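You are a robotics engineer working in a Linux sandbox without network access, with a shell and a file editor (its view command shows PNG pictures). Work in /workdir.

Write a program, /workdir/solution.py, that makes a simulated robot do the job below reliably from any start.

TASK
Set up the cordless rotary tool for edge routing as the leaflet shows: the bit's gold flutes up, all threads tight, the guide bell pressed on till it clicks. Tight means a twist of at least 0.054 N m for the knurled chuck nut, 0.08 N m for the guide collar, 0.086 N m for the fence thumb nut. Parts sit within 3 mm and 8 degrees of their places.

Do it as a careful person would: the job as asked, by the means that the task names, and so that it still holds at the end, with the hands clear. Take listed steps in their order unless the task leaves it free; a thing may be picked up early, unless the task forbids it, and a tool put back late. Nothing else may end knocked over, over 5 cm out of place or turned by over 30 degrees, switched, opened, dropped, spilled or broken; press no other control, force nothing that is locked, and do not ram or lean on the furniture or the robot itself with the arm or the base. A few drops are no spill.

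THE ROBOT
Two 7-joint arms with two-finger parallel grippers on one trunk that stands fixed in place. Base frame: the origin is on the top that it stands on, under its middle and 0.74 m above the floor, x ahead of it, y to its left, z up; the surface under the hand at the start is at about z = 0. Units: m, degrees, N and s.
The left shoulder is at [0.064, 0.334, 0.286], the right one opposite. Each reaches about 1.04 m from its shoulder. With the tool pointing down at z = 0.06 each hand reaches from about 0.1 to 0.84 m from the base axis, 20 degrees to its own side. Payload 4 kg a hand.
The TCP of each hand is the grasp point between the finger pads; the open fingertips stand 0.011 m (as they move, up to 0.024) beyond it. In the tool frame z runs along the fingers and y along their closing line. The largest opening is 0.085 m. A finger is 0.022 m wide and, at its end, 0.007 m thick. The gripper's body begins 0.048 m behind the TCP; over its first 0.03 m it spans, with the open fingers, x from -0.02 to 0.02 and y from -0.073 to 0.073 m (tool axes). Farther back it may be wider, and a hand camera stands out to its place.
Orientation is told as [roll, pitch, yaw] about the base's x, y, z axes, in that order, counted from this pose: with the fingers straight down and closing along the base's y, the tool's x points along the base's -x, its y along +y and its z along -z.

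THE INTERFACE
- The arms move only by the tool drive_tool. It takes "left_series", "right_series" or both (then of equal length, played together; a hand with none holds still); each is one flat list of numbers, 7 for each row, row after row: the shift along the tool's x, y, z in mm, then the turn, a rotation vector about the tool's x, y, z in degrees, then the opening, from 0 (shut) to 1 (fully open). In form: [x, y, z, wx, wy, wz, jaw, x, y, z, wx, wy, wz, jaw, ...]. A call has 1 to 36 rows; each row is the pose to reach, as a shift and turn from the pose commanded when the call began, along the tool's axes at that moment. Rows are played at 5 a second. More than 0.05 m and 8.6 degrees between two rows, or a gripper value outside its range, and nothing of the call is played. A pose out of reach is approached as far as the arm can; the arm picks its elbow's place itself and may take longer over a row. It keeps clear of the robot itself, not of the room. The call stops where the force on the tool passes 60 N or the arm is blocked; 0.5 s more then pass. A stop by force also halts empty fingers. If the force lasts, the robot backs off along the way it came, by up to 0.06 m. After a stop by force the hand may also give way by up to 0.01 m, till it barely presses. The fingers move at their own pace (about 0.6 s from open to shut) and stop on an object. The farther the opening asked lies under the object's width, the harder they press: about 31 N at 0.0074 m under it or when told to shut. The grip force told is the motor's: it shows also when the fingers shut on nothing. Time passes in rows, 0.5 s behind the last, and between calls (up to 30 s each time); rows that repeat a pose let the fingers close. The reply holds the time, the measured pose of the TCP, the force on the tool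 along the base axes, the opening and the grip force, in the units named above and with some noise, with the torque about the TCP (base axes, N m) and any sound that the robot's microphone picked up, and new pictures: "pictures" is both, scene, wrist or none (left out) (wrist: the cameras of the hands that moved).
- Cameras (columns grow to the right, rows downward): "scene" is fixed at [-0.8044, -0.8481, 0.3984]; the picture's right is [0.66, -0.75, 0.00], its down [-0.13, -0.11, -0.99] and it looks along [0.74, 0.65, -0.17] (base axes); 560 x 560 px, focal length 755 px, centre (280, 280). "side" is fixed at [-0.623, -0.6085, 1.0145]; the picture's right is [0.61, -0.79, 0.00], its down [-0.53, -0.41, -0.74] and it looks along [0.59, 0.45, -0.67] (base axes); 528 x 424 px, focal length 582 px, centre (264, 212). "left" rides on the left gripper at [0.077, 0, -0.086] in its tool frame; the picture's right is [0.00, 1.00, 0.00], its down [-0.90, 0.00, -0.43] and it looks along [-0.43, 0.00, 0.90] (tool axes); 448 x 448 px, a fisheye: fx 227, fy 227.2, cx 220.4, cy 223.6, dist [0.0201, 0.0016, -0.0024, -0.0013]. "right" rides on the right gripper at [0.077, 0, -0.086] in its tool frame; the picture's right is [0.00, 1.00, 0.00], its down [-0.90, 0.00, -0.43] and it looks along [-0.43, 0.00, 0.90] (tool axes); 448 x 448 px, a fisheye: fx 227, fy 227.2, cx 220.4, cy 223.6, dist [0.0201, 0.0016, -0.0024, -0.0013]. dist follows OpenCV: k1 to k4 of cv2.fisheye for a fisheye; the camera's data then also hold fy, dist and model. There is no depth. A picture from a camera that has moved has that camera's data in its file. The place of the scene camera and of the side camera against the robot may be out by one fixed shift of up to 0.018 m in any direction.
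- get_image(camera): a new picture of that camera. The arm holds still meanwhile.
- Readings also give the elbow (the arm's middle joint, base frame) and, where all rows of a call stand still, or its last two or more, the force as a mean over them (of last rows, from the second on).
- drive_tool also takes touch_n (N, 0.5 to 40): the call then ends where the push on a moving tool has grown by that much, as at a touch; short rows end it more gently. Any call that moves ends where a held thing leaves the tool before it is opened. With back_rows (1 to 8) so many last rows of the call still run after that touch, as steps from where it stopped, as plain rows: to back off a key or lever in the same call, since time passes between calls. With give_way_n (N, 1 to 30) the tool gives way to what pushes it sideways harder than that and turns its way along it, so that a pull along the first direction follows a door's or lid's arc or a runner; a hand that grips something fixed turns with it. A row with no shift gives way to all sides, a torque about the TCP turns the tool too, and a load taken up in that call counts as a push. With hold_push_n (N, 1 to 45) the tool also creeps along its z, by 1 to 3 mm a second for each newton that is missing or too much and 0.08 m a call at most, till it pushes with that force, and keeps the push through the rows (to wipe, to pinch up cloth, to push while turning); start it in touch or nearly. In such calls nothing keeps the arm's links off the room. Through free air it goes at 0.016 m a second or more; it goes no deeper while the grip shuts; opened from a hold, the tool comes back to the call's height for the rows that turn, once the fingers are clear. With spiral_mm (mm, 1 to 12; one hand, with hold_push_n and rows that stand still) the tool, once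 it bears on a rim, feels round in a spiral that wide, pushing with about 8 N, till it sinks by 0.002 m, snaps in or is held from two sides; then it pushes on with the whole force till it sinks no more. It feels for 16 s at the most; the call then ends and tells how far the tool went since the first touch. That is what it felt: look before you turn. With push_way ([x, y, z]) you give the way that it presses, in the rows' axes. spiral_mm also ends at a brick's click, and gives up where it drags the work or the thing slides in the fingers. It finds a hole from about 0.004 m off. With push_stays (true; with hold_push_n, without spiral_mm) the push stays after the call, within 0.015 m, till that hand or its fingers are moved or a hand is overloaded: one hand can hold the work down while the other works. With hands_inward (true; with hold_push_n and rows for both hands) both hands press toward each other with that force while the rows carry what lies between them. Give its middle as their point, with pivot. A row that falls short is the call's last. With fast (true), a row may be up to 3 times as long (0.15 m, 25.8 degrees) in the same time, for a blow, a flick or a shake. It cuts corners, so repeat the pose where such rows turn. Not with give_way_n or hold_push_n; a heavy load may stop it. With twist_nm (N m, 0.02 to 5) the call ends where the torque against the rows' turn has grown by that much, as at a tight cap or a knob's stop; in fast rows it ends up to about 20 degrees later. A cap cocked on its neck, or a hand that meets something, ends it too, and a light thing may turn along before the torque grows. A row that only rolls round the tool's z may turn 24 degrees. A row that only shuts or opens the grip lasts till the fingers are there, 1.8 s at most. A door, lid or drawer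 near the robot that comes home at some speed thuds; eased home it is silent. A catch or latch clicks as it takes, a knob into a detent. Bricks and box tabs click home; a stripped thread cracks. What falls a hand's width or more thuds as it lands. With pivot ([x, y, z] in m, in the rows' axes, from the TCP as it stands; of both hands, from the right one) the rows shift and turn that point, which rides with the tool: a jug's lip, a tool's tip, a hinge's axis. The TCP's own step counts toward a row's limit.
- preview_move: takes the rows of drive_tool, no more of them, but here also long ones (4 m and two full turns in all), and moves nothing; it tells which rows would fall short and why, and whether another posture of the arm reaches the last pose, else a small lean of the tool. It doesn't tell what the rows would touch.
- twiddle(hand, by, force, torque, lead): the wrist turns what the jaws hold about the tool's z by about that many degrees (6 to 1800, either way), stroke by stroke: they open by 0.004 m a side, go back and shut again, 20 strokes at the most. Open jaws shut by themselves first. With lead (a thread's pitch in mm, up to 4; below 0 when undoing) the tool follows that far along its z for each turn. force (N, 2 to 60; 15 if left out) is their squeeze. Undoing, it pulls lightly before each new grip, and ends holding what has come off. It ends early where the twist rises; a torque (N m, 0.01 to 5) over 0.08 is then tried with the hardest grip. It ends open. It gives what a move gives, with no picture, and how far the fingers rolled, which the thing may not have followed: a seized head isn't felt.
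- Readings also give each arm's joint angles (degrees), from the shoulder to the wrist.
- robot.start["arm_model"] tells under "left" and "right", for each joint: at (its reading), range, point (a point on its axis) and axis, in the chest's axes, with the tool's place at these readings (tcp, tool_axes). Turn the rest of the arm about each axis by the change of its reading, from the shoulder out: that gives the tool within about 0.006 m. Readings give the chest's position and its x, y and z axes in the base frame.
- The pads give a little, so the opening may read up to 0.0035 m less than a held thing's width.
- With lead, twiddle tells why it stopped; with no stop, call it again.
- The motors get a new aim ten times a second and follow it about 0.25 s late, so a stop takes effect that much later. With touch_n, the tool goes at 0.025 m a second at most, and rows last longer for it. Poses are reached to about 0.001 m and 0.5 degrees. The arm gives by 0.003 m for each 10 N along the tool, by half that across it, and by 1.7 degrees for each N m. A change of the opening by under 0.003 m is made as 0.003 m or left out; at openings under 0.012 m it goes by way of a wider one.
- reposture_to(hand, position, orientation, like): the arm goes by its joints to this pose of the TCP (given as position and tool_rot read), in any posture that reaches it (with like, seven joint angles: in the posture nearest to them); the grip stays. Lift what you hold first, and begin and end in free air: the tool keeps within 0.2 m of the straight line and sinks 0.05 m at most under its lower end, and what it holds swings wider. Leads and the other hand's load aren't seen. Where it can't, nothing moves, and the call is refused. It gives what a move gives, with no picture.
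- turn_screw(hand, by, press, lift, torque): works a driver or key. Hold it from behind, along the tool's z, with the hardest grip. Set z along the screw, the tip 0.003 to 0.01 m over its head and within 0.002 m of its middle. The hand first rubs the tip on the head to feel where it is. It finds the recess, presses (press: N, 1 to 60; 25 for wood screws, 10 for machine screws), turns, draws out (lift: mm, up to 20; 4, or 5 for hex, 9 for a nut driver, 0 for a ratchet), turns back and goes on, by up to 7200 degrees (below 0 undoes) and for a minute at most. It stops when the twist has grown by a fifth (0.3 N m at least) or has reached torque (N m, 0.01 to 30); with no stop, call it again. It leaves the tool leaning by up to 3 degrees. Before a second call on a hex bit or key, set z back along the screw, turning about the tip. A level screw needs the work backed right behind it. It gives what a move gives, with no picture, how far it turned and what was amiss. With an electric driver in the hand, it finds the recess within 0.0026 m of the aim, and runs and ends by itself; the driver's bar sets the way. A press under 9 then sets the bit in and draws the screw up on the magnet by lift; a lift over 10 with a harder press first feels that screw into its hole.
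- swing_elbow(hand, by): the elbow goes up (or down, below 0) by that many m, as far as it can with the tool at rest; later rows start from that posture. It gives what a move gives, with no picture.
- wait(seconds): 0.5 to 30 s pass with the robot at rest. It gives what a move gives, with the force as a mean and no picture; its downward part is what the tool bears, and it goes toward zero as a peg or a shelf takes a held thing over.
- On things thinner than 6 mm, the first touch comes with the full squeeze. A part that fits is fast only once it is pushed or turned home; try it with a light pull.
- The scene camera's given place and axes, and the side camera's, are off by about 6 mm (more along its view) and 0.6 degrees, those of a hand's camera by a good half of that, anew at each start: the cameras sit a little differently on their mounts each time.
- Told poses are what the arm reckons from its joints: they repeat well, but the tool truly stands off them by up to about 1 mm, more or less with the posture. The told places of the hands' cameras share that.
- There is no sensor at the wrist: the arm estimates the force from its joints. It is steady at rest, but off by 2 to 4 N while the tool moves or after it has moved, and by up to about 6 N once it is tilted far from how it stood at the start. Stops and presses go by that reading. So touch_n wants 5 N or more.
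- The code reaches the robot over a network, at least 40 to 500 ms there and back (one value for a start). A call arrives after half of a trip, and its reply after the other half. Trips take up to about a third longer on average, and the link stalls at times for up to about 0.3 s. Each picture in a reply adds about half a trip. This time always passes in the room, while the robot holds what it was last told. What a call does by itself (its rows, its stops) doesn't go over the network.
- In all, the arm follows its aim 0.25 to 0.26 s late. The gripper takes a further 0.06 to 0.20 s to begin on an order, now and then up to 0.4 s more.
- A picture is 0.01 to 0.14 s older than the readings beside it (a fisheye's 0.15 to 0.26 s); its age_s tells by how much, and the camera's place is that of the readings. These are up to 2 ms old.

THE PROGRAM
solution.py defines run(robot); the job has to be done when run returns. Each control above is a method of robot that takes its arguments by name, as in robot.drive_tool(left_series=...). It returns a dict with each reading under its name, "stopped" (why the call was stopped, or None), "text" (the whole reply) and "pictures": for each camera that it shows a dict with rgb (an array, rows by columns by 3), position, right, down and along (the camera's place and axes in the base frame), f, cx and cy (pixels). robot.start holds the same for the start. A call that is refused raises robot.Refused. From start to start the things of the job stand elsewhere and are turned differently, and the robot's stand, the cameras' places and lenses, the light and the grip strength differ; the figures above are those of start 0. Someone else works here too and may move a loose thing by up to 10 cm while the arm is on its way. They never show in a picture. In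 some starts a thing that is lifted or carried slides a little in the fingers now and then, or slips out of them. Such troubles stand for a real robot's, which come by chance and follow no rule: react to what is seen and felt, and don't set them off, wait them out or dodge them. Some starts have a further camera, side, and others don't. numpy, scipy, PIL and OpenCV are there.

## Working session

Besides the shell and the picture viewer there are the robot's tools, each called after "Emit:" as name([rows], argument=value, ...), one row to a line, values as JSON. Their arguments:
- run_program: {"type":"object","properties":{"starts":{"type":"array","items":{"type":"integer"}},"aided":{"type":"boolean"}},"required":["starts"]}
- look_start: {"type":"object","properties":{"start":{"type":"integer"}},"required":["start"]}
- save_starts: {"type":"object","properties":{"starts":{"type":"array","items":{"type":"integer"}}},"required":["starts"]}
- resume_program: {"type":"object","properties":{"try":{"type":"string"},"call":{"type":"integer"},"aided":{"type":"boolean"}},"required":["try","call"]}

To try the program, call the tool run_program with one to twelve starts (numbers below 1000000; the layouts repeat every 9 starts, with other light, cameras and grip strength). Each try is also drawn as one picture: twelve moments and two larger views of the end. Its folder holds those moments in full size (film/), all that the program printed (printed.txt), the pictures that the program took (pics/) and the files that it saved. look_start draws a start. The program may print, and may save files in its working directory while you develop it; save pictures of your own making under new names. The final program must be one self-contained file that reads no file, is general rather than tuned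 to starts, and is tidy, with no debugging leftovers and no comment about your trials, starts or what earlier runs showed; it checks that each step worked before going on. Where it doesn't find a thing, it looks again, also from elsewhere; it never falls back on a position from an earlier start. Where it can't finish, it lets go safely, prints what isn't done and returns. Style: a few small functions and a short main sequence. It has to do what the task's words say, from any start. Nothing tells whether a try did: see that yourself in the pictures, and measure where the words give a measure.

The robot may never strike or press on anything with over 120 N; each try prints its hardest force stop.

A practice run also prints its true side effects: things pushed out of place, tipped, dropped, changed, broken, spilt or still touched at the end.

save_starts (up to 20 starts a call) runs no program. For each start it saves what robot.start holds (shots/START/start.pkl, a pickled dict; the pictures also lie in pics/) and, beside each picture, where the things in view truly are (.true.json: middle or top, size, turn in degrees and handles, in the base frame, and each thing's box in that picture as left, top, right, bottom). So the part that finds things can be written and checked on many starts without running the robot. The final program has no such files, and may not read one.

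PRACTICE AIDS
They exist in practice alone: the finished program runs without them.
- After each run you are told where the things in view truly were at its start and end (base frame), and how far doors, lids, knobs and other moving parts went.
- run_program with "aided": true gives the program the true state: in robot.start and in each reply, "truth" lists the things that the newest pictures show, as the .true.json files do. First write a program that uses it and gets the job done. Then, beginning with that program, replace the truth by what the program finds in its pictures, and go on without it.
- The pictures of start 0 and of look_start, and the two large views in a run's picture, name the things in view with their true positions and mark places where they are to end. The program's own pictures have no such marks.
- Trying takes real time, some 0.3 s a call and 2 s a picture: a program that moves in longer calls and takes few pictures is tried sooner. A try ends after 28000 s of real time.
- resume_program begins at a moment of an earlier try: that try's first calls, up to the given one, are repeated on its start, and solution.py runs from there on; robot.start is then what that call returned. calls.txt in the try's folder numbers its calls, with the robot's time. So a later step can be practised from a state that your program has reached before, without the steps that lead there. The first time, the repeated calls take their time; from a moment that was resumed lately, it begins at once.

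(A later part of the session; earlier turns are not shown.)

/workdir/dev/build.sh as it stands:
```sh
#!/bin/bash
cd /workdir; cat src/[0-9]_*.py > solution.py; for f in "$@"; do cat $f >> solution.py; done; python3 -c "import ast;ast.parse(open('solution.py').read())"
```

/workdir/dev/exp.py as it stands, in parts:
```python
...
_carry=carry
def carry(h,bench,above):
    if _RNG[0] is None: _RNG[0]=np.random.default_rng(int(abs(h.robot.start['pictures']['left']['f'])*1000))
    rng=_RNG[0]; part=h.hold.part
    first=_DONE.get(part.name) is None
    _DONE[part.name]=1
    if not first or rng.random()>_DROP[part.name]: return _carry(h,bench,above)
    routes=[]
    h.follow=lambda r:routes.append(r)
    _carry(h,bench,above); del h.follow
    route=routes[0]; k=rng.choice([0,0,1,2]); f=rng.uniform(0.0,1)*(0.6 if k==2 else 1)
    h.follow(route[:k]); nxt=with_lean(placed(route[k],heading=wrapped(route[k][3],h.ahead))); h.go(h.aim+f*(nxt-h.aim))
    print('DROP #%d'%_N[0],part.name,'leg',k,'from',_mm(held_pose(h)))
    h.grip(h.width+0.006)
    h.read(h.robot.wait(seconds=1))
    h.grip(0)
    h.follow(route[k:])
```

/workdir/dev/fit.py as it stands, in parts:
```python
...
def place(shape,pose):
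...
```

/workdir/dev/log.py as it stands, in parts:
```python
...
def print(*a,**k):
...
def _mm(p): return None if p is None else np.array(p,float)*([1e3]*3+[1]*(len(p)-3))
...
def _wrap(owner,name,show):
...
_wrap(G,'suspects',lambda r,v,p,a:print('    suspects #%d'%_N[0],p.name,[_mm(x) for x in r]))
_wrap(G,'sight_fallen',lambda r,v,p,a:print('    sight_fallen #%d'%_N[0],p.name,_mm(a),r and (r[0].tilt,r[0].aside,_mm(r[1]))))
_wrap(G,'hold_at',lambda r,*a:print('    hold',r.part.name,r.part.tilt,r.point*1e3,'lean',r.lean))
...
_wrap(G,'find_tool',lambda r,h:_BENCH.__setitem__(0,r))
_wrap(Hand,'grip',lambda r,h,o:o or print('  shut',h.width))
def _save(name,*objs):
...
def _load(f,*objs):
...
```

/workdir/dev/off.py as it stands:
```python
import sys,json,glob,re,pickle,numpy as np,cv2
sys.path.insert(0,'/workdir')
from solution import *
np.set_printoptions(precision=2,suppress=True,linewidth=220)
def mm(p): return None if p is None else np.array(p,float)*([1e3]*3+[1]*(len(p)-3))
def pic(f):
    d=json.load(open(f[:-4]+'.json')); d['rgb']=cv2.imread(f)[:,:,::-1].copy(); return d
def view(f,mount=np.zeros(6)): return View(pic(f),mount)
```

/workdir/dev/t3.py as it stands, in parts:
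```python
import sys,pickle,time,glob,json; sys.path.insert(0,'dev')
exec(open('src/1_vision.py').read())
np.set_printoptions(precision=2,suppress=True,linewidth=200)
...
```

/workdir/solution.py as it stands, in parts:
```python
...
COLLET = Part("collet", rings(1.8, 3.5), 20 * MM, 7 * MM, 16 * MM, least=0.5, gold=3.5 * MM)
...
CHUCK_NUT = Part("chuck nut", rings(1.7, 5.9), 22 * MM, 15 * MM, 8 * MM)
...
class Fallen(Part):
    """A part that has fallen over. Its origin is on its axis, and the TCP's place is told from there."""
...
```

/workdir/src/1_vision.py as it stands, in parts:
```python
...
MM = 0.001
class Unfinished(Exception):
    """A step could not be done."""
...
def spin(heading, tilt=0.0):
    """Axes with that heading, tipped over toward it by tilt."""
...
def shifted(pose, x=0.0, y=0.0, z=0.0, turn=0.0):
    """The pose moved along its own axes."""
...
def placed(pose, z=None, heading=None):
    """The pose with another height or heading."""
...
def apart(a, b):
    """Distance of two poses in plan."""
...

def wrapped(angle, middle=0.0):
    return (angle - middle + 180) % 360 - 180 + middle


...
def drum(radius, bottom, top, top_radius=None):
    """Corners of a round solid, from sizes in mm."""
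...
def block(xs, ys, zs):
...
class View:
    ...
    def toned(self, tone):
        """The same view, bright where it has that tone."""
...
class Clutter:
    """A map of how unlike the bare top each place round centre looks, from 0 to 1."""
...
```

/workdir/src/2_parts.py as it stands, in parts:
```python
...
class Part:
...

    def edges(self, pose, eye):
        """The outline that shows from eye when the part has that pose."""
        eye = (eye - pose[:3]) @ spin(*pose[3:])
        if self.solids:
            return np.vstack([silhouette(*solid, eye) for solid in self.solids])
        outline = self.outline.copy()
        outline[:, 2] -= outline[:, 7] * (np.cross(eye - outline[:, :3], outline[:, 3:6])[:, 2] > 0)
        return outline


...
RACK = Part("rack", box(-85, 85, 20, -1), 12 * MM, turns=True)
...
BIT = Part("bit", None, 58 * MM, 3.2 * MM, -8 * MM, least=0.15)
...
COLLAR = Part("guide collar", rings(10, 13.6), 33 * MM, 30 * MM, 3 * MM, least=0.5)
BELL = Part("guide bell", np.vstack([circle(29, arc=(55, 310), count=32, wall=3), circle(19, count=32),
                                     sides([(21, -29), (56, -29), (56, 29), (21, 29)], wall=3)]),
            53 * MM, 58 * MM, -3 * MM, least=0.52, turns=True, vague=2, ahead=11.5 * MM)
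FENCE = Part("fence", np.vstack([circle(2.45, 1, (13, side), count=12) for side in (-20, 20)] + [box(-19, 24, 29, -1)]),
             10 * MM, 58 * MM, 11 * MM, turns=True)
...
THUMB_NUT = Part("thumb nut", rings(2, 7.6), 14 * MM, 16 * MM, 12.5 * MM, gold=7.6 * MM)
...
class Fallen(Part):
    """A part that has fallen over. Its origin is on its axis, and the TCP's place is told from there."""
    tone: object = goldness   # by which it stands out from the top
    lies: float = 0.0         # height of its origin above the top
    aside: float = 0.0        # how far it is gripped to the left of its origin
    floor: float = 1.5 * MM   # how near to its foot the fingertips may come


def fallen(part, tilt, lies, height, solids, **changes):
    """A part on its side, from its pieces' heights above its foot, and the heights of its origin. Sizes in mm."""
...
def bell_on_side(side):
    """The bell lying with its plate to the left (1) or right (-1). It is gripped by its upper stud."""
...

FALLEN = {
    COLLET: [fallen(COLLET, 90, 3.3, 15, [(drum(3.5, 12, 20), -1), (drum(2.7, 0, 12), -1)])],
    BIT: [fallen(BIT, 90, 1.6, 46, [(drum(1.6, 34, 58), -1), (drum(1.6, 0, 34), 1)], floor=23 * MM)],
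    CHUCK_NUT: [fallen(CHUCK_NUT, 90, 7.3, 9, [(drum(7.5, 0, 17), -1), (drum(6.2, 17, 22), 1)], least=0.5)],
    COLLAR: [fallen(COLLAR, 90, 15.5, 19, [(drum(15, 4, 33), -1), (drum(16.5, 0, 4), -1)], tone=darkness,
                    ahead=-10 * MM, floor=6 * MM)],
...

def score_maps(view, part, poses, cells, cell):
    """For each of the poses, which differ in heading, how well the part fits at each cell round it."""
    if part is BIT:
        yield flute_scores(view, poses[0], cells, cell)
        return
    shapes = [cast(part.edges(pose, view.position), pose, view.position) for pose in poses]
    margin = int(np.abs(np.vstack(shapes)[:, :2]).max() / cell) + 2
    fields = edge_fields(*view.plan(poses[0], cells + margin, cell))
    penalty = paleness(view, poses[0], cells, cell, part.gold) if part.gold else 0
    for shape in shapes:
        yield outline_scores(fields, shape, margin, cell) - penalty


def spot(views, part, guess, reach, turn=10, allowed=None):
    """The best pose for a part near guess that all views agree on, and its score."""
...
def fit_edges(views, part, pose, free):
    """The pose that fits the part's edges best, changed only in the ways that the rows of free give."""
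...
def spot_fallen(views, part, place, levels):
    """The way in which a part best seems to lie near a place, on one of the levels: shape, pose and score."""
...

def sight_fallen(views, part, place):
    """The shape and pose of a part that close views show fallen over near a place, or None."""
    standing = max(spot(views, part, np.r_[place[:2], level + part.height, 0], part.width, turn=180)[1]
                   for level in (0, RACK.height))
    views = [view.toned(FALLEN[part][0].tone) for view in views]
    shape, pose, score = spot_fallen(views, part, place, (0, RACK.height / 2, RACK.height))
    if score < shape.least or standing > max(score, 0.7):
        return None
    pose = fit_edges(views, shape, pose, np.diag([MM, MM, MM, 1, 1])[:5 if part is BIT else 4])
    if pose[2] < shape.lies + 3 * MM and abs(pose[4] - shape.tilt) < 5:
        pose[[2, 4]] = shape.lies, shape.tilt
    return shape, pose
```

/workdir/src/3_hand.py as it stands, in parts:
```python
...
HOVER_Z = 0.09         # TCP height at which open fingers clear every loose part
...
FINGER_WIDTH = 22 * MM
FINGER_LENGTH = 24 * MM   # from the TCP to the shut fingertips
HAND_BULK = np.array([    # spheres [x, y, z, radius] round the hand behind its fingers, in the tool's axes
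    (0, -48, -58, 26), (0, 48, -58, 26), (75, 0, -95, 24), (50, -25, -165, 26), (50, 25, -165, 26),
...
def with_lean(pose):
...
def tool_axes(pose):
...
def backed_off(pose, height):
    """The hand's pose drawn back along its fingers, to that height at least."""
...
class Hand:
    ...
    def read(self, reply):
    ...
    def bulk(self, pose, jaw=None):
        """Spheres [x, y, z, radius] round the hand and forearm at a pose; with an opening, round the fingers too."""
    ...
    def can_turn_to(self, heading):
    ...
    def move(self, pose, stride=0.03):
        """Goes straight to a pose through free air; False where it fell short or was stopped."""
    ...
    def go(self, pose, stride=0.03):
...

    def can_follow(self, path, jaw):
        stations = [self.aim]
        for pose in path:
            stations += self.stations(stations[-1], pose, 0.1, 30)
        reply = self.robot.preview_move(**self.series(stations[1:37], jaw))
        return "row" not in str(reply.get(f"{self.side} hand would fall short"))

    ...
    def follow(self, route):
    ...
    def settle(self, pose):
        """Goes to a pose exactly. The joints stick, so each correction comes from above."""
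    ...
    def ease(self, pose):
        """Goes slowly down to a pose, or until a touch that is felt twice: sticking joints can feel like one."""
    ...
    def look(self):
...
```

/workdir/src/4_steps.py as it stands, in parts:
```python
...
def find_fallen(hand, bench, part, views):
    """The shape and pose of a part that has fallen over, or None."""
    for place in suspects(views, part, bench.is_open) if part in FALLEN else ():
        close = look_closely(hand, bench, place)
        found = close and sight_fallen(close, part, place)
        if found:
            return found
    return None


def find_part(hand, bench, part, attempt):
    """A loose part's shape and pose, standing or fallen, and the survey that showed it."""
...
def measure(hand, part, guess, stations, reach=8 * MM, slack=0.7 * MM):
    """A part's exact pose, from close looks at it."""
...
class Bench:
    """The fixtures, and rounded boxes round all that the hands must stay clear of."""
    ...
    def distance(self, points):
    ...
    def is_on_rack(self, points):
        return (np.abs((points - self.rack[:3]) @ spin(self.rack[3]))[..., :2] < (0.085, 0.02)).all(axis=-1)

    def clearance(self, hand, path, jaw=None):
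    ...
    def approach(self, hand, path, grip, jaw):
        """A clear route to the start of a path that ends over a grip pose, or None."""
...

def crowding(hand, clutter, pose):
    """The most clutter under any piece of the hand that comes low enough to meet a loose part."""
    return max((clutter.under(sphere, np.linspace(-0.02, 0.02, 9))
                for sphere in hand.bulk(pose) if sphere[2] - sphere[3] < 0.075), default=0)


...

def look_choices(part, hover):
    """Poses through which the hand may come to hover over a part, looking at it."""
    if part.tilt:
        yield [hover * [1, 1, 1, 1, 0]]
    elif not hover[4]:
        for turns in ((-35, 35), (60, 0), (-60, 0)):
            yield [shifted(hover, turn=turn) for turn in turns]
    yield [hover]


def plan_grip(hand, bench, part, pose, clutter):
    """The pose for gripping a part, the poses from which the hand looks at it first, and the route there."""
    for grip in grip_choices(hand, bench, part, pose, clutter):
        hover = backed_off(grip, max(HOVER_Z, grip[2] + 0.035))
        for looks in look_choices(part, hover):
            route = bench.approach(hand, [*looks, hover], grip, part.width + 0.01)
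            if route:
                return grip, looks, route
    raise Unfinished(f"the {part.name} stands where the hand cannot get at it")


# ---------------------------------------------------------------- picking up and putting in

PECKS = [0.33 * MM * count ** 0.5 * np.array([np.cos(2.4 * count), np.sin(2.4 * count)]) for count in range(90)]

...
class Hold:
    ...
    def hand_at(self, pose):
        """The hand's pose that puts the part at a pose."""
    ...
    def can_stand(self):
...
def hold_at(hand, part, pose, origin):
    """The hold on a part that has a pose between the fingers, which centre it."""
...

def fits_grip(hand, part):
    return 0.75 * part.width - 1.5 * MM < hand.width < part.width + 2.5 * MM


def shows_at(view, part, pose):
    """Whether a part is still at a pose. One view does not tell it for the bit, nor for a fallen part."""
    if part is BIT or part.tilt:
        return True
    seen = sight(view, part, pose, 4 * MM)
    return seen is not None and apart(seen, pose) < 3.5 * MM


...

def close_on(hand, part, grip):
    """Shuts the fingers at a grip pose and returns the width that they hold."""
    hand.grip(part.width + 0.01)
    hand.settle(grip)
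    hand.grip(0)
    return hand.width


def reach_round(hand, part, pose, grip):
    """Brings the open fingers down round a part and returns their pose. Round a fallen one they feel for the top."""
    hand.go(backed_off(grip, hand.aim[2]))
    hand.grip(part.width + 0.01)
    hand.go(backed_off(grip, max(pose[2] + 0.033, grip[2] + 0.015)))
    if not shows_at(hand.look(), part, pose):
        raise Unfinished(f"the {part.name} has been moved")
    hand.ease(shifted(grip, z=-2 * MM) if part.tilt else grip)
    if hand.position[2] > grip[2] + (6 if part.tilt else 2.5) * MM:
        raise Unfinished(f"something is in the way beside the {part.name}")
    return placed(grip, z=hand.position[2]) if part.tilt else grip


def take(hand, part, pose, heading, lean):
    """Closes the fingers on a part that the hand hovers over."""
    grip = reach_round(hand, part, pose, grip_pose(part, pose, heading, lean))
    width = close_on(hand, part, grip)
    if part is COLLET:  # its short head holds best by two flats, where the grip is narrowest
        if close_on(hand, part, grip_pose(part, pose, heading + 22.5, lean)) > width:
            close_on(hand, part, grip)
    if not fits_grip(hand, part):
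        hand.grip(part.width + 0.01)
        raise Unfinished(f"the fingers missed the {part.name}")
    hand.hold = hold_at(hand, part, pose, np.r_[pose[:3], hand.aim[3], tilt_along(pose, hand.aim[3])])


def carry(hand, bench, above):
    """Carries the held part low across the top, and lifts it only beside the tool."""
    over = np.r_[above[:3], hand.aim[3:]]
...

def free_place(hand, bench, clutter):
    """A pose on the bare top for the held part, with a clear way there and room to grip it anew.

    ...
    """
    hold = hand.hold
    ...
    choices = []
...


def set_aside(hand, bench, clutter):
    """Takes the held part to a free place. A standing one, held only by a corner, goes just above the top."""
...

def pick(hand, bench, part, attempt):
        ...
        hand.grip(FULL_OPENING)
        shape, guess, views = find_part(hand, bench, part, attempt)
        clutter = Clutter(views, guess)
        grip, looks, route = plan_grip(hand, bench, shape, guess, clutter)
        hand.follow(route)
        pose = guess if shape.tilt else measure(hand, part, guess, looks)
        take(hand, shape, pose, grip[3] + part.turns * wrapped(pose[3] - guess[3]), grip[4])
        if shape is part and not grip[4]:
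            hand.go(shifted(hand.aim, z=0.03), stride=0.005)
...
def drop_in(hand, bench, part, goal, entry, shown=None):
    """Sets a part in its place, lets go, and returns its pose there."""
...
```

View /workdir/dev/a.png

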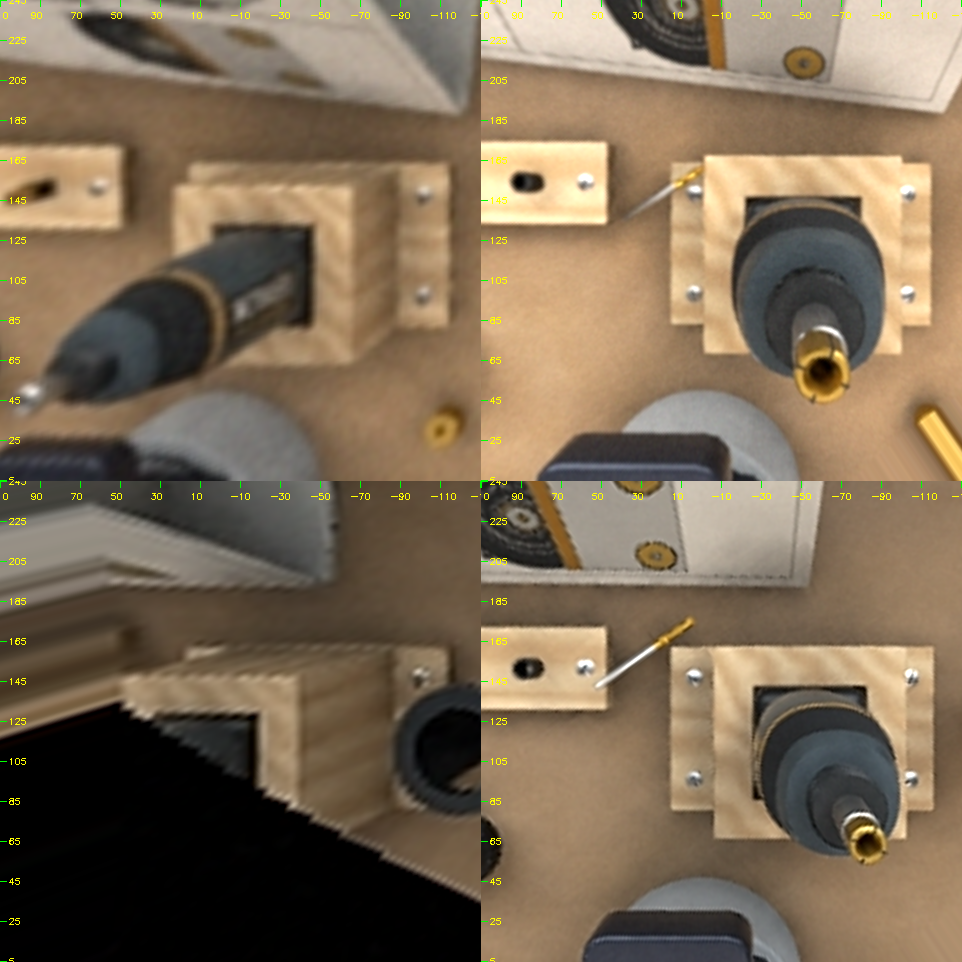

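```bash
cd /workdir && cp -r src src_v4 && python3 - <<'E'
import re
def sub(f,a,b,n=1):
    s=open(f).read(); assert s.count(a)>=1,(f,a); assert n==0 or s.count(a)==n,(a,s.count(a)); open(f,'w').write(s.replace(a,b))
P='src/2_parts.py'; H='src/3_hand.py'; S='src/4_steps.py'; V='src/1_vision.py'
sub(V,'''def wrapped(angle''','''def is_within(points, pose, half_size):
    """Whether each point lies, in plan, in a rectangle round a pose."""
    return (np.abs((points - pose[:3]) @ spin(pose[3]))[..., :2] < half_size).all(axis=-1)


def wrapped(angle''')
sub(P,'''    def edges(self, pose, eye):''','''    @property
    def jaw(self):
        """The opening with which the fingers go round it."""
        return self.width + (0.02 if self.tilt else 0.01)

    def edges(self, pose, eye):''')
sub(P,'''    floor: float = 1.5 * MM   # how near to its foot the fingertips may come
''','''    floor: float = 1.5 * MM   # how near to its foot the fingertips may come
    slides: tuple = (0,)      # places along its axis at which it can be gripped just to be moved
''')
sub(P,'''(drum(1.6, 0, 34), 1)], floor=23 * MM)],''','''(drum(1.6, 0, 34), 1)], floor=23 * MM,
                 slides=np.arange(8, -43, -10) * MM)],''')
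s=open(P).read()
i=s.index('def sight_fallen')
s=s[:i]+'''def at_rest(part, shape, pose, level):
    """The height and tilt in which a fallen part rests at a pose: on an edge, where it reaches over one."""
    if shape.tilt < 90:
        return placed(pose, z=level(pose[:3]) + shape.lies)
    along, slopes = np.linspace(0, part.height, 20) - shape.height, np.arange(-10, 11) / 20
    under = level(pose[:3] + np.outer(along, spin(pose[3])[:, 0]))
    heights = (under - np.outer(slopes, along)).max(axis=1)
    best = np.argmin(heights + slopes * along.mean())
    return np.r_[pose[:2], heights[best] + shape.lies, pose[3], 90 - np.degrees(np.arctan(slopes[best]))]


def sight_fallen(views, part, place, level):
    """The shape and pose of a part that close views show fallen over near a place, or None."""
    standing = max(spot(views, part, np.r_[place[:2], base + part.height, 0], part.width, turn=180)[1]
                   for base in (0, RACK.height))
    views = [view.toned(FALLEN[part][0].tone) for view in views]
    shape, pose, score = spot_fallen(views, part, place, (0, RACK.height / 2, RACK.height))
    if score < shape.least or standing > max(score, 0.7):
        return None
    for _ in range(2):
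        pose = fit_edges(views, shape, at_rest(part, shape, pose, level), np.diag([MM, MM, MM, 1, 1])[[0, 1, 3]])
    return shape, pose
'''
open(P,'w').write(s)
sub(H,'''    def can_follow(self, path, jaw):
''','''    def can_follow(self, path, jaw):
        wrists = [pose[:3] - WRIST_BACK * tool_axes(pose)[:, 2] for pose in path]
        if not all(0.23 < np.linalg.norm(wrist - self.shoulder) < 0.745 for wrist in wrists):
            return False
''')
sub(H,'''HAND_BULK = ''','''WRIST_BACK = 0.31         # from the TCP to the wrist's bend
HAND_BULK = ''')
sub(S,"sight_fallen(close, part, place)","sight_fallen(close, part, place, bench.level)")
sub(S,'''        return (np.abs((points - self.rack[:3]) @ spin(self.rack[3]))[..., :2] < (0.085, 0.02)).all(axis=-1)
''','''        return is_within(points, self.rack, (0.085, 0.02))

    def level(self, points):
        """The height of what is under each point: the rack, the stand's foot plate or the bare top."""
        return RACK.height * self.is_on_rack(points) + 6 * MM * is_within(points, self.shaft, (0.065, 0.041))
''')
s=open(S).read()
i=s.index('def crowding'); j=s.index('def look_choices')
s=s[:i]+'''def crowding(hand, clutter, pose, tallest=0.037):
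    """The most clutter under any piece of the hand that comes low enough to meet a loose part."""
    return max((clutter.under(sphere, np.linspace(-0.02, 0.02, 9))
                for sphere in hand.bulk(pose) if sphere[2] - sphere[3] < tallest), default=0)


def tip_depth(lean):
    """How far the fingertips' lower corners reach below the TCP."""
    return FINGER_LENGTH * np.cos(np.radians(lean)) + FINGER_WIDTH / 2 * abs(np.sin(np.radians(lean)))


def tilt_along(pose, heading):
    """How far a part is tipped toward a heading, once the fingers have squared it."""
    return with_lean(pose)[4] * np.sign(np.cos(np.radians(heading - pose[3])))


def righting_lean(tilt):
    """The lean for gripping a tipped part, so that the hand stays off the top when it has stood it up, too."""
    return tilt / 2 - 10


def grip_pose(part, pose, heading, lean):
    """Where the hand stands to grip a standing part. When it leans, its fingertips' corners hold the part."""
    edge = np.copysign(FINGER_WIDTH / 2, lean)
    spot_held = placed(shifted(pose, x=part.ahead, z=part.reach - FINGER_LENGTH), heading=heading)
    corner = shifted(spot_held, x=edge * np.cos(np.radians(2 * lean)))
    return np.r_[corner[:3] - tool_axes([*corner, lean]) @ [edge, 0, FINGER_LENGTH], heading, lean]


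def fallen_grip(bench, part, pose, heading, lean, slide=None):
    """Where the hand stands to grip a fallen part, or None if the fingertips would land on something beside it.

    The grip is at a slide along its axis, or else where it leaves the part's foot free for standing on.
    """
    axes = spin(*pose[3:])
    pinch = pose[:3] + axes @ [part.ahead, part.aside, part.reach + (slide or 0)]
    tcp = np.r_[pinch[:2], max(pinch[2], pose[2] - part.lies + tip_depth(lean))]
    if slide is None:
        lowest = (tcp - pose[:3]) @ axes[:, 2] + part.height - tip_depth(lean - tilt_along(pose, heading))
        tcp += axes[:, 2] * max(part.floor - lowest, 0)
    tips = block((-12, 0, 12), np.linspace(-1, 1, 7) * (part.jaw / 2 / MM + 8), [0])
    ground = bench.level(tcp + tips @ spin(heading).T).max()
    if ground > pinch[2] - 1.5 * MM:
        return None
    return np.r_[tcp[:2], max(pinch[2], ground + tip_depth(lean)), heading, lean]


def grip_cost(hand, bench, part, pose, clutter, grip):
    """How little room a grip leaves the fingers, the camera and the hand, and how far it turns the wrist."""
    pads = (part.width / 2 + np.arange(5, 15, 3) * MM) * [[-1], [1]]
    room = bench.clearance(hand, [backed_off(grip, 0.12), grip], part.jaw)
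    return (4 * clutter.under(placed(pose, heading=grip[3]), np.arange(-12, 13, 4) * MM, pads.ravel())
            + clutter.under(grip, np.arange(50, 101, 10) * MM, np.arange(-40, 41, 10) * MM)
            + 60 * max(0.03 - room, 0) + abs(grip[3] - hand.facing) / 180)


def standing_grips(hand, part, pose):
    """Sets of poses in which a standing part can be gripped: upright ones first, then ever more leaning ones."""
    for leans in ((0,), (15, -15), (25, -25), (35, -35)):
        step = 15 if not part.turns else 90 if part is FENCE and leans[0] else 360
        headings = wrapped(pose[3] + np.arange(0, 360, step), hand.ahead)
        yield [grip_pose(part, pose, heading, lean) for heading, lean in product(headings, leans)
               if part.turns or abs(heading - hand.facing) <= 135]


def fallen_grips(hand, bench, part, pose, clutter):
    """Sets of poses in which a fallen part can be gripped: those that can right it first, then ones to move it by."""
    headings = wrapped(pose[3] + np.array([0, 180]), hand.ahead)
    if pose[4] == part.tilt:
        grips = [fallen_grip(bench, part, pose, way, righting_lean(tilt_along(pose, way))) for way in headings]
        yield [grip for grip in grips if grip is not None and crowding(hand, clutter, grip) < 0.2]
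    for leans, turns in product(((0,), (15, -15), (25, -25)), ((0,), (-30, 30))):
        grips = [fallen_grip(bench, part, pose, heading + turn, lean, slide)
                 for heading, turn, lean, slide in product(headings, turns, leans, part.slides)]
        yield [grip for grip in grips if grip is not None]


'''+s[j:]
i=s.index('def plan_grip'); j=s.index('# ---------------------------------------------------------------- picking')
s=s[:i]+'''def plan_grip(hand, bench, part, pose, clutter):
    """The pose for gripping a part, the poses from which the hand looks at it first, and the route there."""
    for grips in fallen_grips(hand, bench, part, pose, clutter) if part.tilt else standing_grips(hand, part, pose):
        grips = [grip for grip in grips if hand.can_turn_to(grip[3])]
        for grip in sorted(grips, key=lambda grip: grip_cost(hand, bench, part, pose, clutter, grip))[:8]:
            hover = backed_off(grip, max(HOVER_Z, grip[2] + 0.035))
            for looks in look_choices(part, hover):
                route = bench.approach(hand, [*looks, hover], grip, part.jaw)
                if route:
                    return grip, looks, route
    raise Unfinished(f"the {part.name} is where the hand cannot get at it")


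'''+s[j:]
open(S,'w').write(s)
sub(S,"hand.grip(part.width + 0.01)","hand.grip(part.jaw)",0)
sub(S,'''def take(hand, part, pose, heading, lean):
    """Closes the fingers on a part that the hand hovers over."""
    grip = reach_round(hand, part, pose, grip_pose(part, pose, heading, lean))
''','''def take(hand, part, pose, grip):
    """Closes the fingers on a part that the hand hovers over."""
    grip = reach_round(hand, part, pose, grip)
''')
sub(S,"grip_pose(part, pose, heading + 22.5, lean)","grip_pose(part, pose, grip[3] + 22.5, grip[4])")
sub(S,'''        shape, guess, views = find_part(hand, bench, part, attempt)
        clutter = Clutter(views, guess)
        grip, looks, route = plan_grip(hand, bench, shape, guess, clutter)
        hand.follow(route)
        pose = guess if shape.tilt else measure(hand, part, guess, looks)
        take(hand, shape, pose, grip[3] + part.turns * wrapped(pose[3] - guess[3]), grip[4])
''','''        shape, pose, views = find_part(hand, bench, part, attempt)
        clutter = Clutter(views, pose)
        grip, looks, route = plan_grip(hand, bench, shape, pose, clutter)
        hand.follow(route)
        if shape is part:
            guess, pose = pose, measure(hand, part, pose, looks)
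            grip = grip_pose(part, pose, grip[3] + part.turns * wrapped(pose[3] - guess[3]), grip[4])
        take(hand, shape, pose, grip)
''')
E
grep -n "can_stand" src/*.py
```

```text
src/4_steps.py:297:    def can_stand(self):
src/4_steps.py:437:    tilt = 0 if hold.can_stand() else hold.origin[4]
src/4_steps.py:491:        if part is BIT and hand.hold.can_stand():  # it cannot stand by itself
```

```bash
cd /workdir && cat > dev/sub.py <<'E'
P='/workdir/src/2_parts.py'; H='/workdir/src/3_hand.py'; S='/workdir/src/4_steps.py'; V='/workdir/src/1_vision.py'
def sub(f,a,b,n=1):
    s=open(f).read(); assert s.count(a)>=1,(f,a); assert n==0 or s.count(a)==n,(a,s.count(a)); open(f,'w').write(s.replace(a,b))
def between(f,a,b,new):
    s=open(f).read(); i=s.index(a); j=s.index(b,i+1) if b else len(s); open(f,'w').write(s[:i]+new+s[j:])
E
python3 - <<'E'
import sys; sys.path.insert(0,'/workdir/dev')
from sub import *
sub(S,'''    def can_stand(self):
        return -56 < self.lean < 36
''','''    def can_right(self):
        """Whether a fallen part can be stood up in this hold."""
        tips = self.hand_at(np.r_[0, 0, self.part.height, 0])[2] - tip_depth(self.lean)
        return abs(self.origin[4]) == self.part.tilt and -56 < self.lean < 36 and tips > self.part.floor - 1.5 * MM
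''')
sub(S,"hand.hold.can_stand():  #","hand.hold.can_right():  #")
between(S,'def free_place','def set_aside','''def free_spots(hand, bench, clutter):
    """Places on the bare top for the held part, the barest and nearest first."""
    origin, width = hand.hold.origin, hand.hold.part.width
    patch, steps = np.linspace(-1, 1, 11) * (width / 2 + 0.022), np.arange(-0.2, 0.21, 0.02)

    def cost(place):
        on_the_way = [clutter.under(point, patch) for point in np.linspace(origin, place, 12)]
        return 10 * on_the_way[-1] + apart(place, origin) * (1 + (5 if origin[4] else 50) * np.mean(on_the_way))

    places = [placed(origin + [x, y, 0, 0, 0], z=0.05) for x, y in product(steps, steps)]
    return sorted((place for place in places if 0.29 < apart(place, hand.shoulder) < 0.68
                   and bench.distance(place[:3]) > 0.08 and clutter.under(place, patch) < 0.3), key=cost)


def free_place(hand, bench, clutter):
    """A pose on the bare top for the held part, with a clear way there and room to grip it anew.

    A fallen part stands upright there, or lies so that the next grip can right it.
    """
    hold, part = hand.hold, hand.hold.part
    tilt = np.copysign(part.tilt, hold.origin[4]) if part.tilt and not hold.can_right() else 0
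    headings = hand.ahead + np.arange(-150, 151, 20) if part.tilt else [hold.origin[3]]
    for tallest, spot_at, heading in product((0.075, 0.037), free_spots(hand, bench, clutter), headings):
        place = np.r_[spot_at[:2], part.lies if tilt else part.height, heading, tilt]
        path = [hand.aim, hold.hand_at(place)]
        if part.tilt:
            lifted = placed(path[1], z=hand.aim[2])
            path[1:1] = [lifted * [1, 1, 1, 1, 0], lifted]
        if tilt:
            path.append(np.r_[place[:2], path[-1][2:4], righting_lean(tilt)])
        if (all(crowding(hand, clutter, pose, tallest) < 0.15 for pose in path[3:])
                and bench.clearance(hand, path, hand.width + 0.01) > 2 * MM and hand.can_follow(path[1:], hand.jaw)):
            return place
    raise Unfinished(f"there is no room to set the {part.name} down")


''')
E
cat > dev/res.py <<'E'

def resume_from(robot,state):
    left,right=Hand(robot,'left'),Hand(robot,'right'); bench=Bench.__new__(Bench)
    now=[dict(h.__dict__) for h in (left,right)]
    _load(state,left,right,bench)
    for h,d in zip((left,right),now):
        h.__dict__.update({k:v for k,v in d.items() if k not in('mount','mount_weight')}); h.jaw=h.width
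    _BENCH[0]=bench
    return left,right,bench
E
cat > dev/e1.py <<'E'
def _run(robot):
    left,right,bench=resume_from(robot,'/workdir/runs/033_start4/s105.state')
    shaft=bench.shaft
    try: print(drop_in(right,bench,BIT,placed(shaft,shaft[2]+45*MM),entry=21*MM))
    except Unfinished as e: print('Not done',e)
E
ls runs/033_start*/*.state; grep -n "DROP\|slipped" runs/033_start*/log.txt | head -20; sed -n 150,158p runs/033_start4/calls.txt
```

```text
runs/033_start0/s106.state
runs/033_start0/s42.state
runs/033_start1/s114.state
runs/033_start1/s42.state
runs/033_start2/s105.state
runs/033_start2/s44.state
runs/033_start3/s106.state
runs/033_start3/s44.state
runs/033_start4/s107.state
runs/033_start4/s42.state
runs/033_start5/s114.state
runs/033_start5/s44.state
runs/033_start0/log.txt:43:DROP #147 bit leg 2 from [140.46  47.21 264.9  195.  ]
runs/033_start0/log.txt:47:Trying again: the bit slipped out of the fingers.
runs/033_start1/log.txt:48:DROP #153 bit leg 2 from [141.41  41.91 265.   135.  ]
runs/033_start1/log.txt:52:Trying again: the bit slipped out of the fingers.
runs/033_start2/log.txt:43:DROP #146 bit leg 2 from [142.92  53.84 265.1  165.  ]
runs/033_start2/log.txt:47:Trying again: the bit slipped out of the fingers.
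runs/033_start3/log.txt:43:DROP #148 bit leg 2 from [141.65  53.44 265.7  180.  ]
runs/033_start3/log.txt:47:Trying again: the bit slipped out of the fingers.
runs/033_start4/log.txt:43:DROP #146 bit leg 2 from [140.12  96.52 264.8  195.  ]
runs/033_start4/log.txt:47:Trying again: the bit slipped out of the fingers.
runs/033_start5/log.txt:166:DROP #155 bit leg 2 from [142.16  53.65 265.2  165.  ]
runs/033_start5/log.txt:175:Trying again: the bit slipped out of the fingers.
150 183.6 s drive_tool
151 184.6 s drive_tool
152 185.6 s wait
153 185.7 s get_image
154 187.3 s drive_tool
155 187.3 s preview_move
156 188.3 s drive_tool
157 189.8 s drive_tool
158 191.6 s drive_tool
```

```bash
cd /workdir && cat > dev/e1.py <<'E'
def _run(robot):
    import glob,os
    k=open('log.txt').name and os.getcwd(); print('cwd',k)
    left,right,bench=resume_from(robot,glob.glob('/workdir/runs/033_start%d/s1*.state'%START)[0])
    shaft=bench.shaft
    try: print('Done',drop_in(right,bench,BIT,placed(shaft,shaft[2]+45*MM),entry=21*MM))
    except Unfinished as e: print('Not done',e)
E
echo "START=4" > dev/k.py; dev/build.sh dev/log.py dev/res.py dev/k.py dev/e1.py
```

```text
(no output)
```

Emit:
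resume_program(try="033_start4", call=153, aided=true)

```text
start 4: the program ran to its end; ended at 216 s after 21 calls; force stops 0; side effects: none; picture: runs/034_start4/film.png
truly, at the start (base frame, m): collet middle [0.155, 0.13, 0.023], turned -90.0 degrees; fluted trimming bit middle [0.155, 0.18, 0.041], turned -90.0 degrees; edge fence middle [0.256, -0.209, 0.009], turned -95.0 degrees; knurled chuck nut middle [0.141, 0.235, 0.023], turned -90.0 degrees; guide collar middle [0.034, 0.123, 0.017], turned -96.0 degrees; guide bell middle [0.15, -0.155, 0.036], turned -111.0 degrees; fence thumb nut middle [0.008, -0.13, 0.007], turned -104.0 degrees; fence thumb nut middle [0.014, -0.088, 0.007], turned -81.0 degrees; edge guide leaflet middle [0.333, 0.119, 0.133], turned -91.0 degrees; cordless rotary tool middle [0.125, 0.0, 0.087], turned -90.0 degrees; sander leaflet middle [0.339, -0.6, 0.133], turned -90.0 degrees
truly, at the end (base frame, m): collet middle [0.125, 0.0, 0.165], turned -113.0 degrees; fluted trimming bit middle [0.173, 0.08, 0.002], turned -116.0 degrees; edge fence middle [0.256, -0.209, 0.009], turned -95.0 degrees; knurled chuck nut middle [0.141, 0.235, 0.023], turned -90.0 degrees; guide collar middle [0.034, 0.123, 0.017], turned -96.0 degrees; guide bell middle [0.15, -0.155, 0.036], turned -111.0 degrees; fence thumb nut middle [0.008, -0.13, 0.007], turned -104.0 degrees; fence thumb nut middle [0.014, -0.088, 0.007], turned -81.0 degrees; edge guide leaflet middle [0.333, 0.119, 0.133], turned -91.0 degrees; cordless rotary tool middle [0.125, 0.0, 0.087], turned -90.0 degrees; blue t-shirt middle [0.064, 0.617, 0.032], its own corners (two of the hem, then the upper outer ends) [[0.059, 0.696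, 0.001], [0.069, 0.624, 0.001], [-0.034, 0.567, 0.001], [0.141, 0.672, 0.001]], the middle of its top edge [0.042, 0.533, 0.005], 20% lying open
Traceback  File "solution.py", line 1160, in pick
    shape, pose, views = find_part(hand, bench, part, attempt)
                         ~~~~~~~~~^^^^^^^^^^^^^^^^^^^^^^^^^^^^
  File "solution.py", line 750, in find_part
    found = doubtful and find_fallen(hand, bench, part, views)
                         ~~~~~~~~~~~^^^^^^^^^^^^^^^^^^^^^^^^^^
  File "solution.py", line 732, in find_fallen
    found = close and sight_fallen(close, part, place, bench.level)
                      ~~~~~~~~~~~~^^^^^^^^^^^^^^^^^^^^^^^^^^^^^^^^^
  File "solution.py", line 1353, in g
    r=f(*a,**k); show(r,*a,**k); return r
                 ~~~~^^^^^^^^^^
TypeError: <lambda>() takes 4 positional arguments but 5 were given
```

```bash
cd /workdir && sed -i "s/_wrap(G,'sight_fallen',lambda r,v,p,a:/_wrap(G,'sight_fallen',lambda r,v,p,a,*_:/" dev/log.py && dev/build.sh dev/log.py dev/res.py dev/k.py dev/e1.py
cat > dev/last.sh <<'E'
#!/bin/bash
# last.sh [n] : compact log of the newest run
d=$(ls -d /workdir/runs/* | sort | tail -1); [ -n "$2" ] && d=/workdir/runs/$2
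sed -E 's/ +/ /g; s/array//g; s/\[ /[/g; s/ q \[.*//' $d/log.txt | grep -v "^ tri\|cannot follow" | cut -c1-170 | head -${1:-60}
echo "cannot follow: $(grep -c 'cannot follow' $d/log.txt)"
E
chmod +x dev/last.sh
```

```text
(no output)
```

Emit:
resume_program(try="033_start4", call=153, aided=true)

```text
start 4: the program ran to its end; ended at 437 s after 173 calls; force stops 0; side effects: none; picture: runs/035_start4/film.png
truly, at the start (base frame, m): collet middle [0.155, 0.13, 0.023], turned -90.0 degrees; fluted trimming bit middle [0.155, 0.18, 0.041], turned -90.0 degrees; edge fence middle [0.256, -0.209, 0.009], turned -95.0 degrees; knurled chuck nut middle [0.141, 0.235, 0.023], turned -90.0 degrees; guide collar middle [0.034, 0.123, 0.017], turned -96.0 degrees; guide bell middle [0.15, -0.155, 0.036], turned -111.0 degrees; fence thumb nut middle [0.008, -0.13, 0.007], turned -104.0 degrees; fence thumb nut middle [0.014, -0.088, 0.007], turned -81.0 degrees; edge guide leaflet middle [0.333, 0.119, 0.133], turned -91.0 degrees; cordless rotary tool middle [0.125, 0.0, 0.087], turned -90.0 degrees; sander leaflet middle [0.339, -0.6, 0.133], turned -90.0 degrees
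truly, at the end (base frame, m): collet middle [0.125, 0.0, 0.165], turned -113.0 degrees; fluted trimming bit middle [0.166, 0.066, 0.002], turned -136.0 degrees; edge fence middle [0.256, -0.209, 0.009], turned -95.0 degrees; knurled chuck nut middle [0.141, 0.235, 0.023], turned -90.0 degrees; guide collar middle [0.034, 0.123, 0.017], turned -96.0 degrees; guide bell middle [0.15, -0.155, 0.036], turned -111.0 degrees; fence thumb nut middle [0.008, -0.13, 0.007], turned -104.0 degrees; fence thumb nut middle [0.014, -0.088, 0.007], turned -81.0 degrees; edge guide leaflet middle [0.333, 0.119, 0.133], turned -91.0 degrees; cordless rotary tool middle [0.125, 0.0, 0.087], turned -90.0 degrees; blue t-shirt middle [0.064, 0.617, 0.032], its own corners (two of the hem, then the upper outer ends) [[0.059, 0.696, 0.001], [0.069, 0.624, 0.001], [-0.034, 0.567, 0.001], [0.141, 0.672, 0.001]], the middle of its top edge [0.042, 0.533, 0.005], 20% lying open
Not done the bit could not be put in its place
```

```bash
cd /workdir && dev/last.sh 70
```

```text
cwd /workdir/runs/035_start4
 spot #11 bit 2 [140.57 136.46 70. 180. ] 0.03
 suspects #11 bit [([182.24, 76.46, 4.6 ]), ([139.24, 237.46, 4.6 ]), ([194.24, 69.46, 4.6 ])]
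 sight_fallen #21 bit [182.24 76.46 4.6 ] (90, 0.0, ([187.84, 72.76, 1.6 , -25.64, 90. ]))
 plan bit [195.05 69.3 24. 154.36 0. ] [154.3626773053766]
 shows #30 bit True [187.84 72.76 1.6 -25.64 90. ] [0.0853, 0.0227]
 ease [195.05 69.3 22. 154.36 0. ] [195.5 69.7 23.6]
 settle #35 [195.05 69.3 23.6 154.36 0. ] miss [0.25 0. 0.4 ]
 shut 0.0
Trying again: the fingers missed the bit.
 TRUE moved fluted trimming bit [166. 66. 2.] yaw -136.0 tilt 90
 spot #49 bit 2 [151.92 95.05 70. 180. ] 0.01
 suspects #49 bit [([173.4 , 58.91, 4.6 ]), ([183.4 , 48.91, 4.6 ]), ([139.4 , 236.91, 4.6 ])]
 sight_fallen #59 bit [173.4 58.91 4.6 ] (90, 0.0, ([177.7 , 53.32, 1.6 , -46.98, 90. ]))
Trying again: the bit is where the hand cannot get at it.
 spot #69 bit 2 [140.25 211.43 70. 180. ] 0.03
 suspects #69 bit [([179.94, 52.21, 4.6 ]), ([134.94, 235.21, 4.6 ])]
 sight_fallen #78 bit [179.94 52.21 4.6 ] (90, 0.0, ([177.85, 53.4 , 1.6 , -46.37, 90. ]))
Trying again: the bit is where the hand cannot get at it.
 spot #88 bit 2 [139.76 210.7 70. 180. ] 0.02
 suspects #88 bit [([175.43, 58.1 , 4.6 ]), ([184.43, 47.1 , 4.6 ]), ([135.43, 235.1 , 4.6 ])]
 sight_fallen #97 bit [175.43 58.1 4.6 ] (90, 0.0, ([177.84, 53.26, 1.6 , -47.22, 90. ]))
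Trying again: the bit is where the hand cannot get at it.
 spot #107 bit 2 [149.97 224.45 70. 180. ] 0.02
 suspects #107 bit [([174.77, 57.14, 4.6 ]), ([184.77, 47.14, 4.6 ])]
 sight_fallen #116 bit [174.77 57.14 4.6 ] (90, 0.0, ([178.19, 54.36, 1.6 , -45.3 , 90. ]))
Trying again: the bit is where the hand cannot get at it.
 spot #126 bit 2 [149.84 224.91 70. 180. ] 0.02
 suspects #126 bit [([174.63, 57.89, 4.6 ]), ([184.63, 47.89, 4.6 ])]
 sight_fallen #135 bit [174.63 57.89 4.6 ] (90, 0.0, ([177.54, 53.79, 1.6 , -46.75, 90. ]))
Trying again: the bit is where the hand cannot get at it.
 spot #145 bit 2 [146.8 217.54 70. 180. ] 0.03
 suspects #145 bit [([179.97, 51.12, 4.6 ])]
 sight_fallen #154 bit [179.97 51.12 4.6 ] (90, 0.0, ([176.96, 53.85, 1.6 , -47.44, 90. ]))
Trying again: the bit is where the hand cannot get at it.
 spot #164 bit 2 [144.89 214.57 70. 180. ] 0.03
 suspects #164 bit [([173.17, 57.92, 4.6 ])]
 sight_fallen #173 bit [173.17 57.92 4.6 ] (90, 0.0, ([177.47, 53.7 , 1.6 , -47.13, 90. ]))
Trying again: the bit is where the hand cannot get at it.
Not done the bit could not be put in its place
maxrss MB 544 cpu 84
cannot follow: 0
```

```bash
cd /workdir && dev/build.sh && cat > dev/cover.py <<'E'
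import sys,pickle; sys.path.insert(0,'/workdir/dev')
from off import *
import solution as M
from itertools import product
class R: pass
def mkhand(side):
    h=Hand.__new__(Hand); h.side=side; h.sign=1 if side=='left' else -1
    h.shoulder=np.array([0.064,0.334*h.sign,0.286]); h.ahead=-80*h.sign; h.facing=-90 if side=='left' else 180; h.jaw=0.085
    return h
def mkbench(lx=0.215):
    return Bench(np.r_[0.125,-0.05,0.167,-90],np.r_[0.155,0.133,0.012,-90],np.r_[lx,0.11,0,0,27])
h=mkhand('right'); b=mkbench()
def feasible(shape,pose,leans,turns,jaw=None):
    for lean,turn,slide,way in product(leans,turns,shape.slides,(0,180)):
        hd=wrapped(pose[3]+way+turn,h.ahead)
        if not h.can_turn_to(hd): continue
        JAW[0]=shape.width+(jaw(turn) if jaw else 0.02)
        g=fallen_grip(b,shape,pose,hd,lean,slide)
        if g is None: continue
        if b.clearance(h,[backed_off(g,0.29),backed_off(g,0.09),g],JAW[0])>4*MM: return True
    return False
JAW=[0]; Fallen.jaw=property(lambda s:JAW[0])
rng=np.random.default_rng(0)
def samples(part,n,y0,y1):
    shape=FALLEN[part][0]; out=[]
    while len(out)<n:
        mid=np.r_[rng.normal(0.15,0.02),rng.uniform(y0,y1),0]; hd=rng.uniform(-180,180)
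        ax=spin(hd)[:,0]; ends=mid+np.outer(np.linspace(-.5,.5,7)*part.height,ax)+[0,0,0.02]
        if b.distance(ends).min()<part.width/2: continue
        pose=np.r_[mid+ax*(shape.height-part.height/2),hd,90]
        out.append(at_rest(part,shape,pose,b.level))
    return out
if __name__=='__main__':
  for part in (BIT,COLLET,CHUCK_NUT):
    shape=FALLEN[part][0]
    for y0,y1 in ((0,0.05),(0.05,0.13)):
        ps=samples(part,80,y0,y1); L=(0,15,-15,25,-25)
        jw=lambda t:0.008+0.022*np.tan(np.radians(abs(t)))*0.9
        print(part.name,y0,'now',np.mean([feasible(shape,p,L,(0,30,-30)) for p in ps]),
          'jaw',np.mean([feasible(shape,p,L,(0,15,-15,30,-30),jw) for p in ps]),
          '45',np.mean([feasible(shape,p,L+(35,-35),(0,15,-15,30,-30,45,-45),jw) for p in ps]))
E
time python3 dev/cover.py
```

```text
bit 0 now 0.75 jaw 0.75 45 0.8125
bit 0.05 now 0.9375 jaw 0.9375 45 0.9375
collet 0 now 0.1625 jaw 0.175 45 0.25
collet 0.05 now 0.7625 jaw 0.7625 45 0.7625
chuck nut 0 now 0.325 jaw 0.3625 45 0.4375
chuck nut 0.05 now 0.875 jaw 0.9 45 0.9125
real	0m19.163s
user	0m19.283s
sys	0m0.052s
```

```bash
cd /workdir && python3 - <<'E'
import sys; sys.path.insert(0,'/workdir/dev')
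from sub import *
sub(P,'''    slides: tuple = (0,)      # places along its axis at which it can be gripped just to be moved
''','''    askew: float = 0.0        # how far off its axis the hand may be turned, to grip it just for moving it
    slides: tuple = (0,)      # how far from the usual place it may be gripped for that
''')
between(P,'FALLEN = {','def score_maps','''SHORT = {"askew": 90, "slides": (0, -8 * MM, 8 * MM)}
FALLEN = {
    COLLET: [fallen(COLLET, 90, 3.3, 11, [(drum(3.5, 12, 20), -1), (drum(2.7, 0, 12), -1)], **SHORT)],
    BIT: [fallen(BIT, 90, 1.6, 46, [(drum(1.6, 34, 58), -1), (drum(1.6, 0, 34), 1)], floor=23 * MM,
                 askew=30, slides=np.arange(8, -43, -10) * MM)],
    CHUCK_NUT: [fallen(CHUCK_NUT, 90, 7.3, 9, [(drum(7.5, 0, 17), -1), (drum(6.2, 17, 22), 1)], least=0.5, **SHORT)],
    COLLAR: [fallen(COLLAR, 90, 15.5, 19, [(drum(15, 4, 33), -1), (drum(16.5, 0, 4), -1)], tone=darkness,
                    floor=6 * MM, **SHORT)],
    BELL: [Fallen(**{**vars(BELL), "tilt": 52}, tone=darkness, lies=47.6 * MM), bell_on_side(1), bell_on_side(-1)],
    THUMB_NUT: [fallen(THUMB_NUT, 90, 7.8, 9, [(drum(8, 4, 14), -1), (drum(4.5, 0, 4), -1)], **SHORT)]}


''')
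sub(S,'''    The grip is at a slide along its axis, or else where it leaves the part's foot free for standing on.
    """
    axes = spin(*pose[3:])
    pinch = pose[:3] + axes @ [part.ahead, part.aside, part.reach + (slide or 0)]
''','''    The grip is slid along the part (a short one: along the pads), or else leaves its foot free for standing on.
    """
    axes = spin(*pose[3:])
    pinch = pose[:3] + axes @ [part.ahead, part.aside, part.reach]
    pinch += (slide or 0) * (axes[:, 2] if part.askew < 90 else spin(heading)[:, 0])
''')
sub(S,'''    for leans, turns in product(((0,), (15, -15), (25, -25)), ((0,), (-30, 30))):
        grips = [fallen_grip(bench, part, pose, heading + turn, lean, slide)
                 for heading, turn, lean, slide in product(headings, turns, leans, part.slides)]
''','''    for lean, turn in product((0, 15, 25), np.arange(0, part.askew + 1, 15)):
        grips = [fallen_grip(bench, part, pose, *way) for way in
                 product({*headings - turn, *headings + turn}, {lean, -lean}, part.slides)]
''')
between(S,'def fits_grip','def shows_at','''def fits_grip(hand, part):
    return 0.75 * part.width - 1.5 * MM < hand.width < (part.jaw if part.tilt else part.width + 2.5 * MM)


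''')
between(S,'def close_on','def carry','''def close_on(hand, part, grip):
    """Shuts the fingers at a grip pose and returns the width that they hold."""
    hand.grip(part.jaw)
    hand.settle(grip)
    hand.grip(0)
    return hand.width


def take(hand, part, pose, grip):
    """Closes the fingers on a part that the hand hovers over. Round one that lies, they press on the top meanwhile."""
    lying = part.tilt == 90
    hand.go(backed_off(grip, hand.aim[2]))
    hand.grip(part.jaw)
    hand.go(backed_off(grip, max(pose[2] + 0.033, grip[2] + 0.012)))
    if not shows_at(hand.look(), part, pose):
        raise Unfinished(f"the {part.name} has been moved")
    if lying:
        hand.settle(shifted(grip, z=5 * MM))
    hand.ease(shifted(grip, z=-6 * MM) if lying else grip)
    if hand.position[2] > grip[2] + 3 * MM:
        raise Unfinished(f"something is in the way beside the {part.name}")
    if lying:
        hand.move(shifted(hand.aim, z=-2 * MM))
        hand.grip(0)
    else:
        width = close_on(hand, part, grip)
        if part is COLLET:  # its short head holds best by two flats, where the grip is narrowest
            if close_on(hand, part, grip_pose(part, pose, grip[3] + 22.5, grip[4])) > width:
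                close_on(hand, part, grip)
    if not fits_grip(hand, part):
        hand.grip(part.jaw)
        raise Unfinished(f"the fingers missed the {part.name}")
    hand.hold = hold_at(hand, part, pose, np.r_[pose[:3], hand.aim[3], tilt_along(pose, hand.aim[3])])


''')
s=open('/workdir/dev/log.py').read()
s=s.replace("_wrap(Hand,'grip',lambda r,h,o:o or print('  shut',h.width))","""_wrap(Hand,'grip',lambda r,h,o:o or print('  shut',h.width,_mm(h.position),h.force))
def _peek(h,*a):
    h.robot.get_image(camera=h.side)
_free=free_place
def free_place(h,*a):
    _peek(h); return _free(h,*a)""")
open('/workdir/dev/log.py','w').write(s)
E
dev/build.sh dev/log.py dev/res.py dev/k.py dev/e1.py
```

```text
(no output)
```

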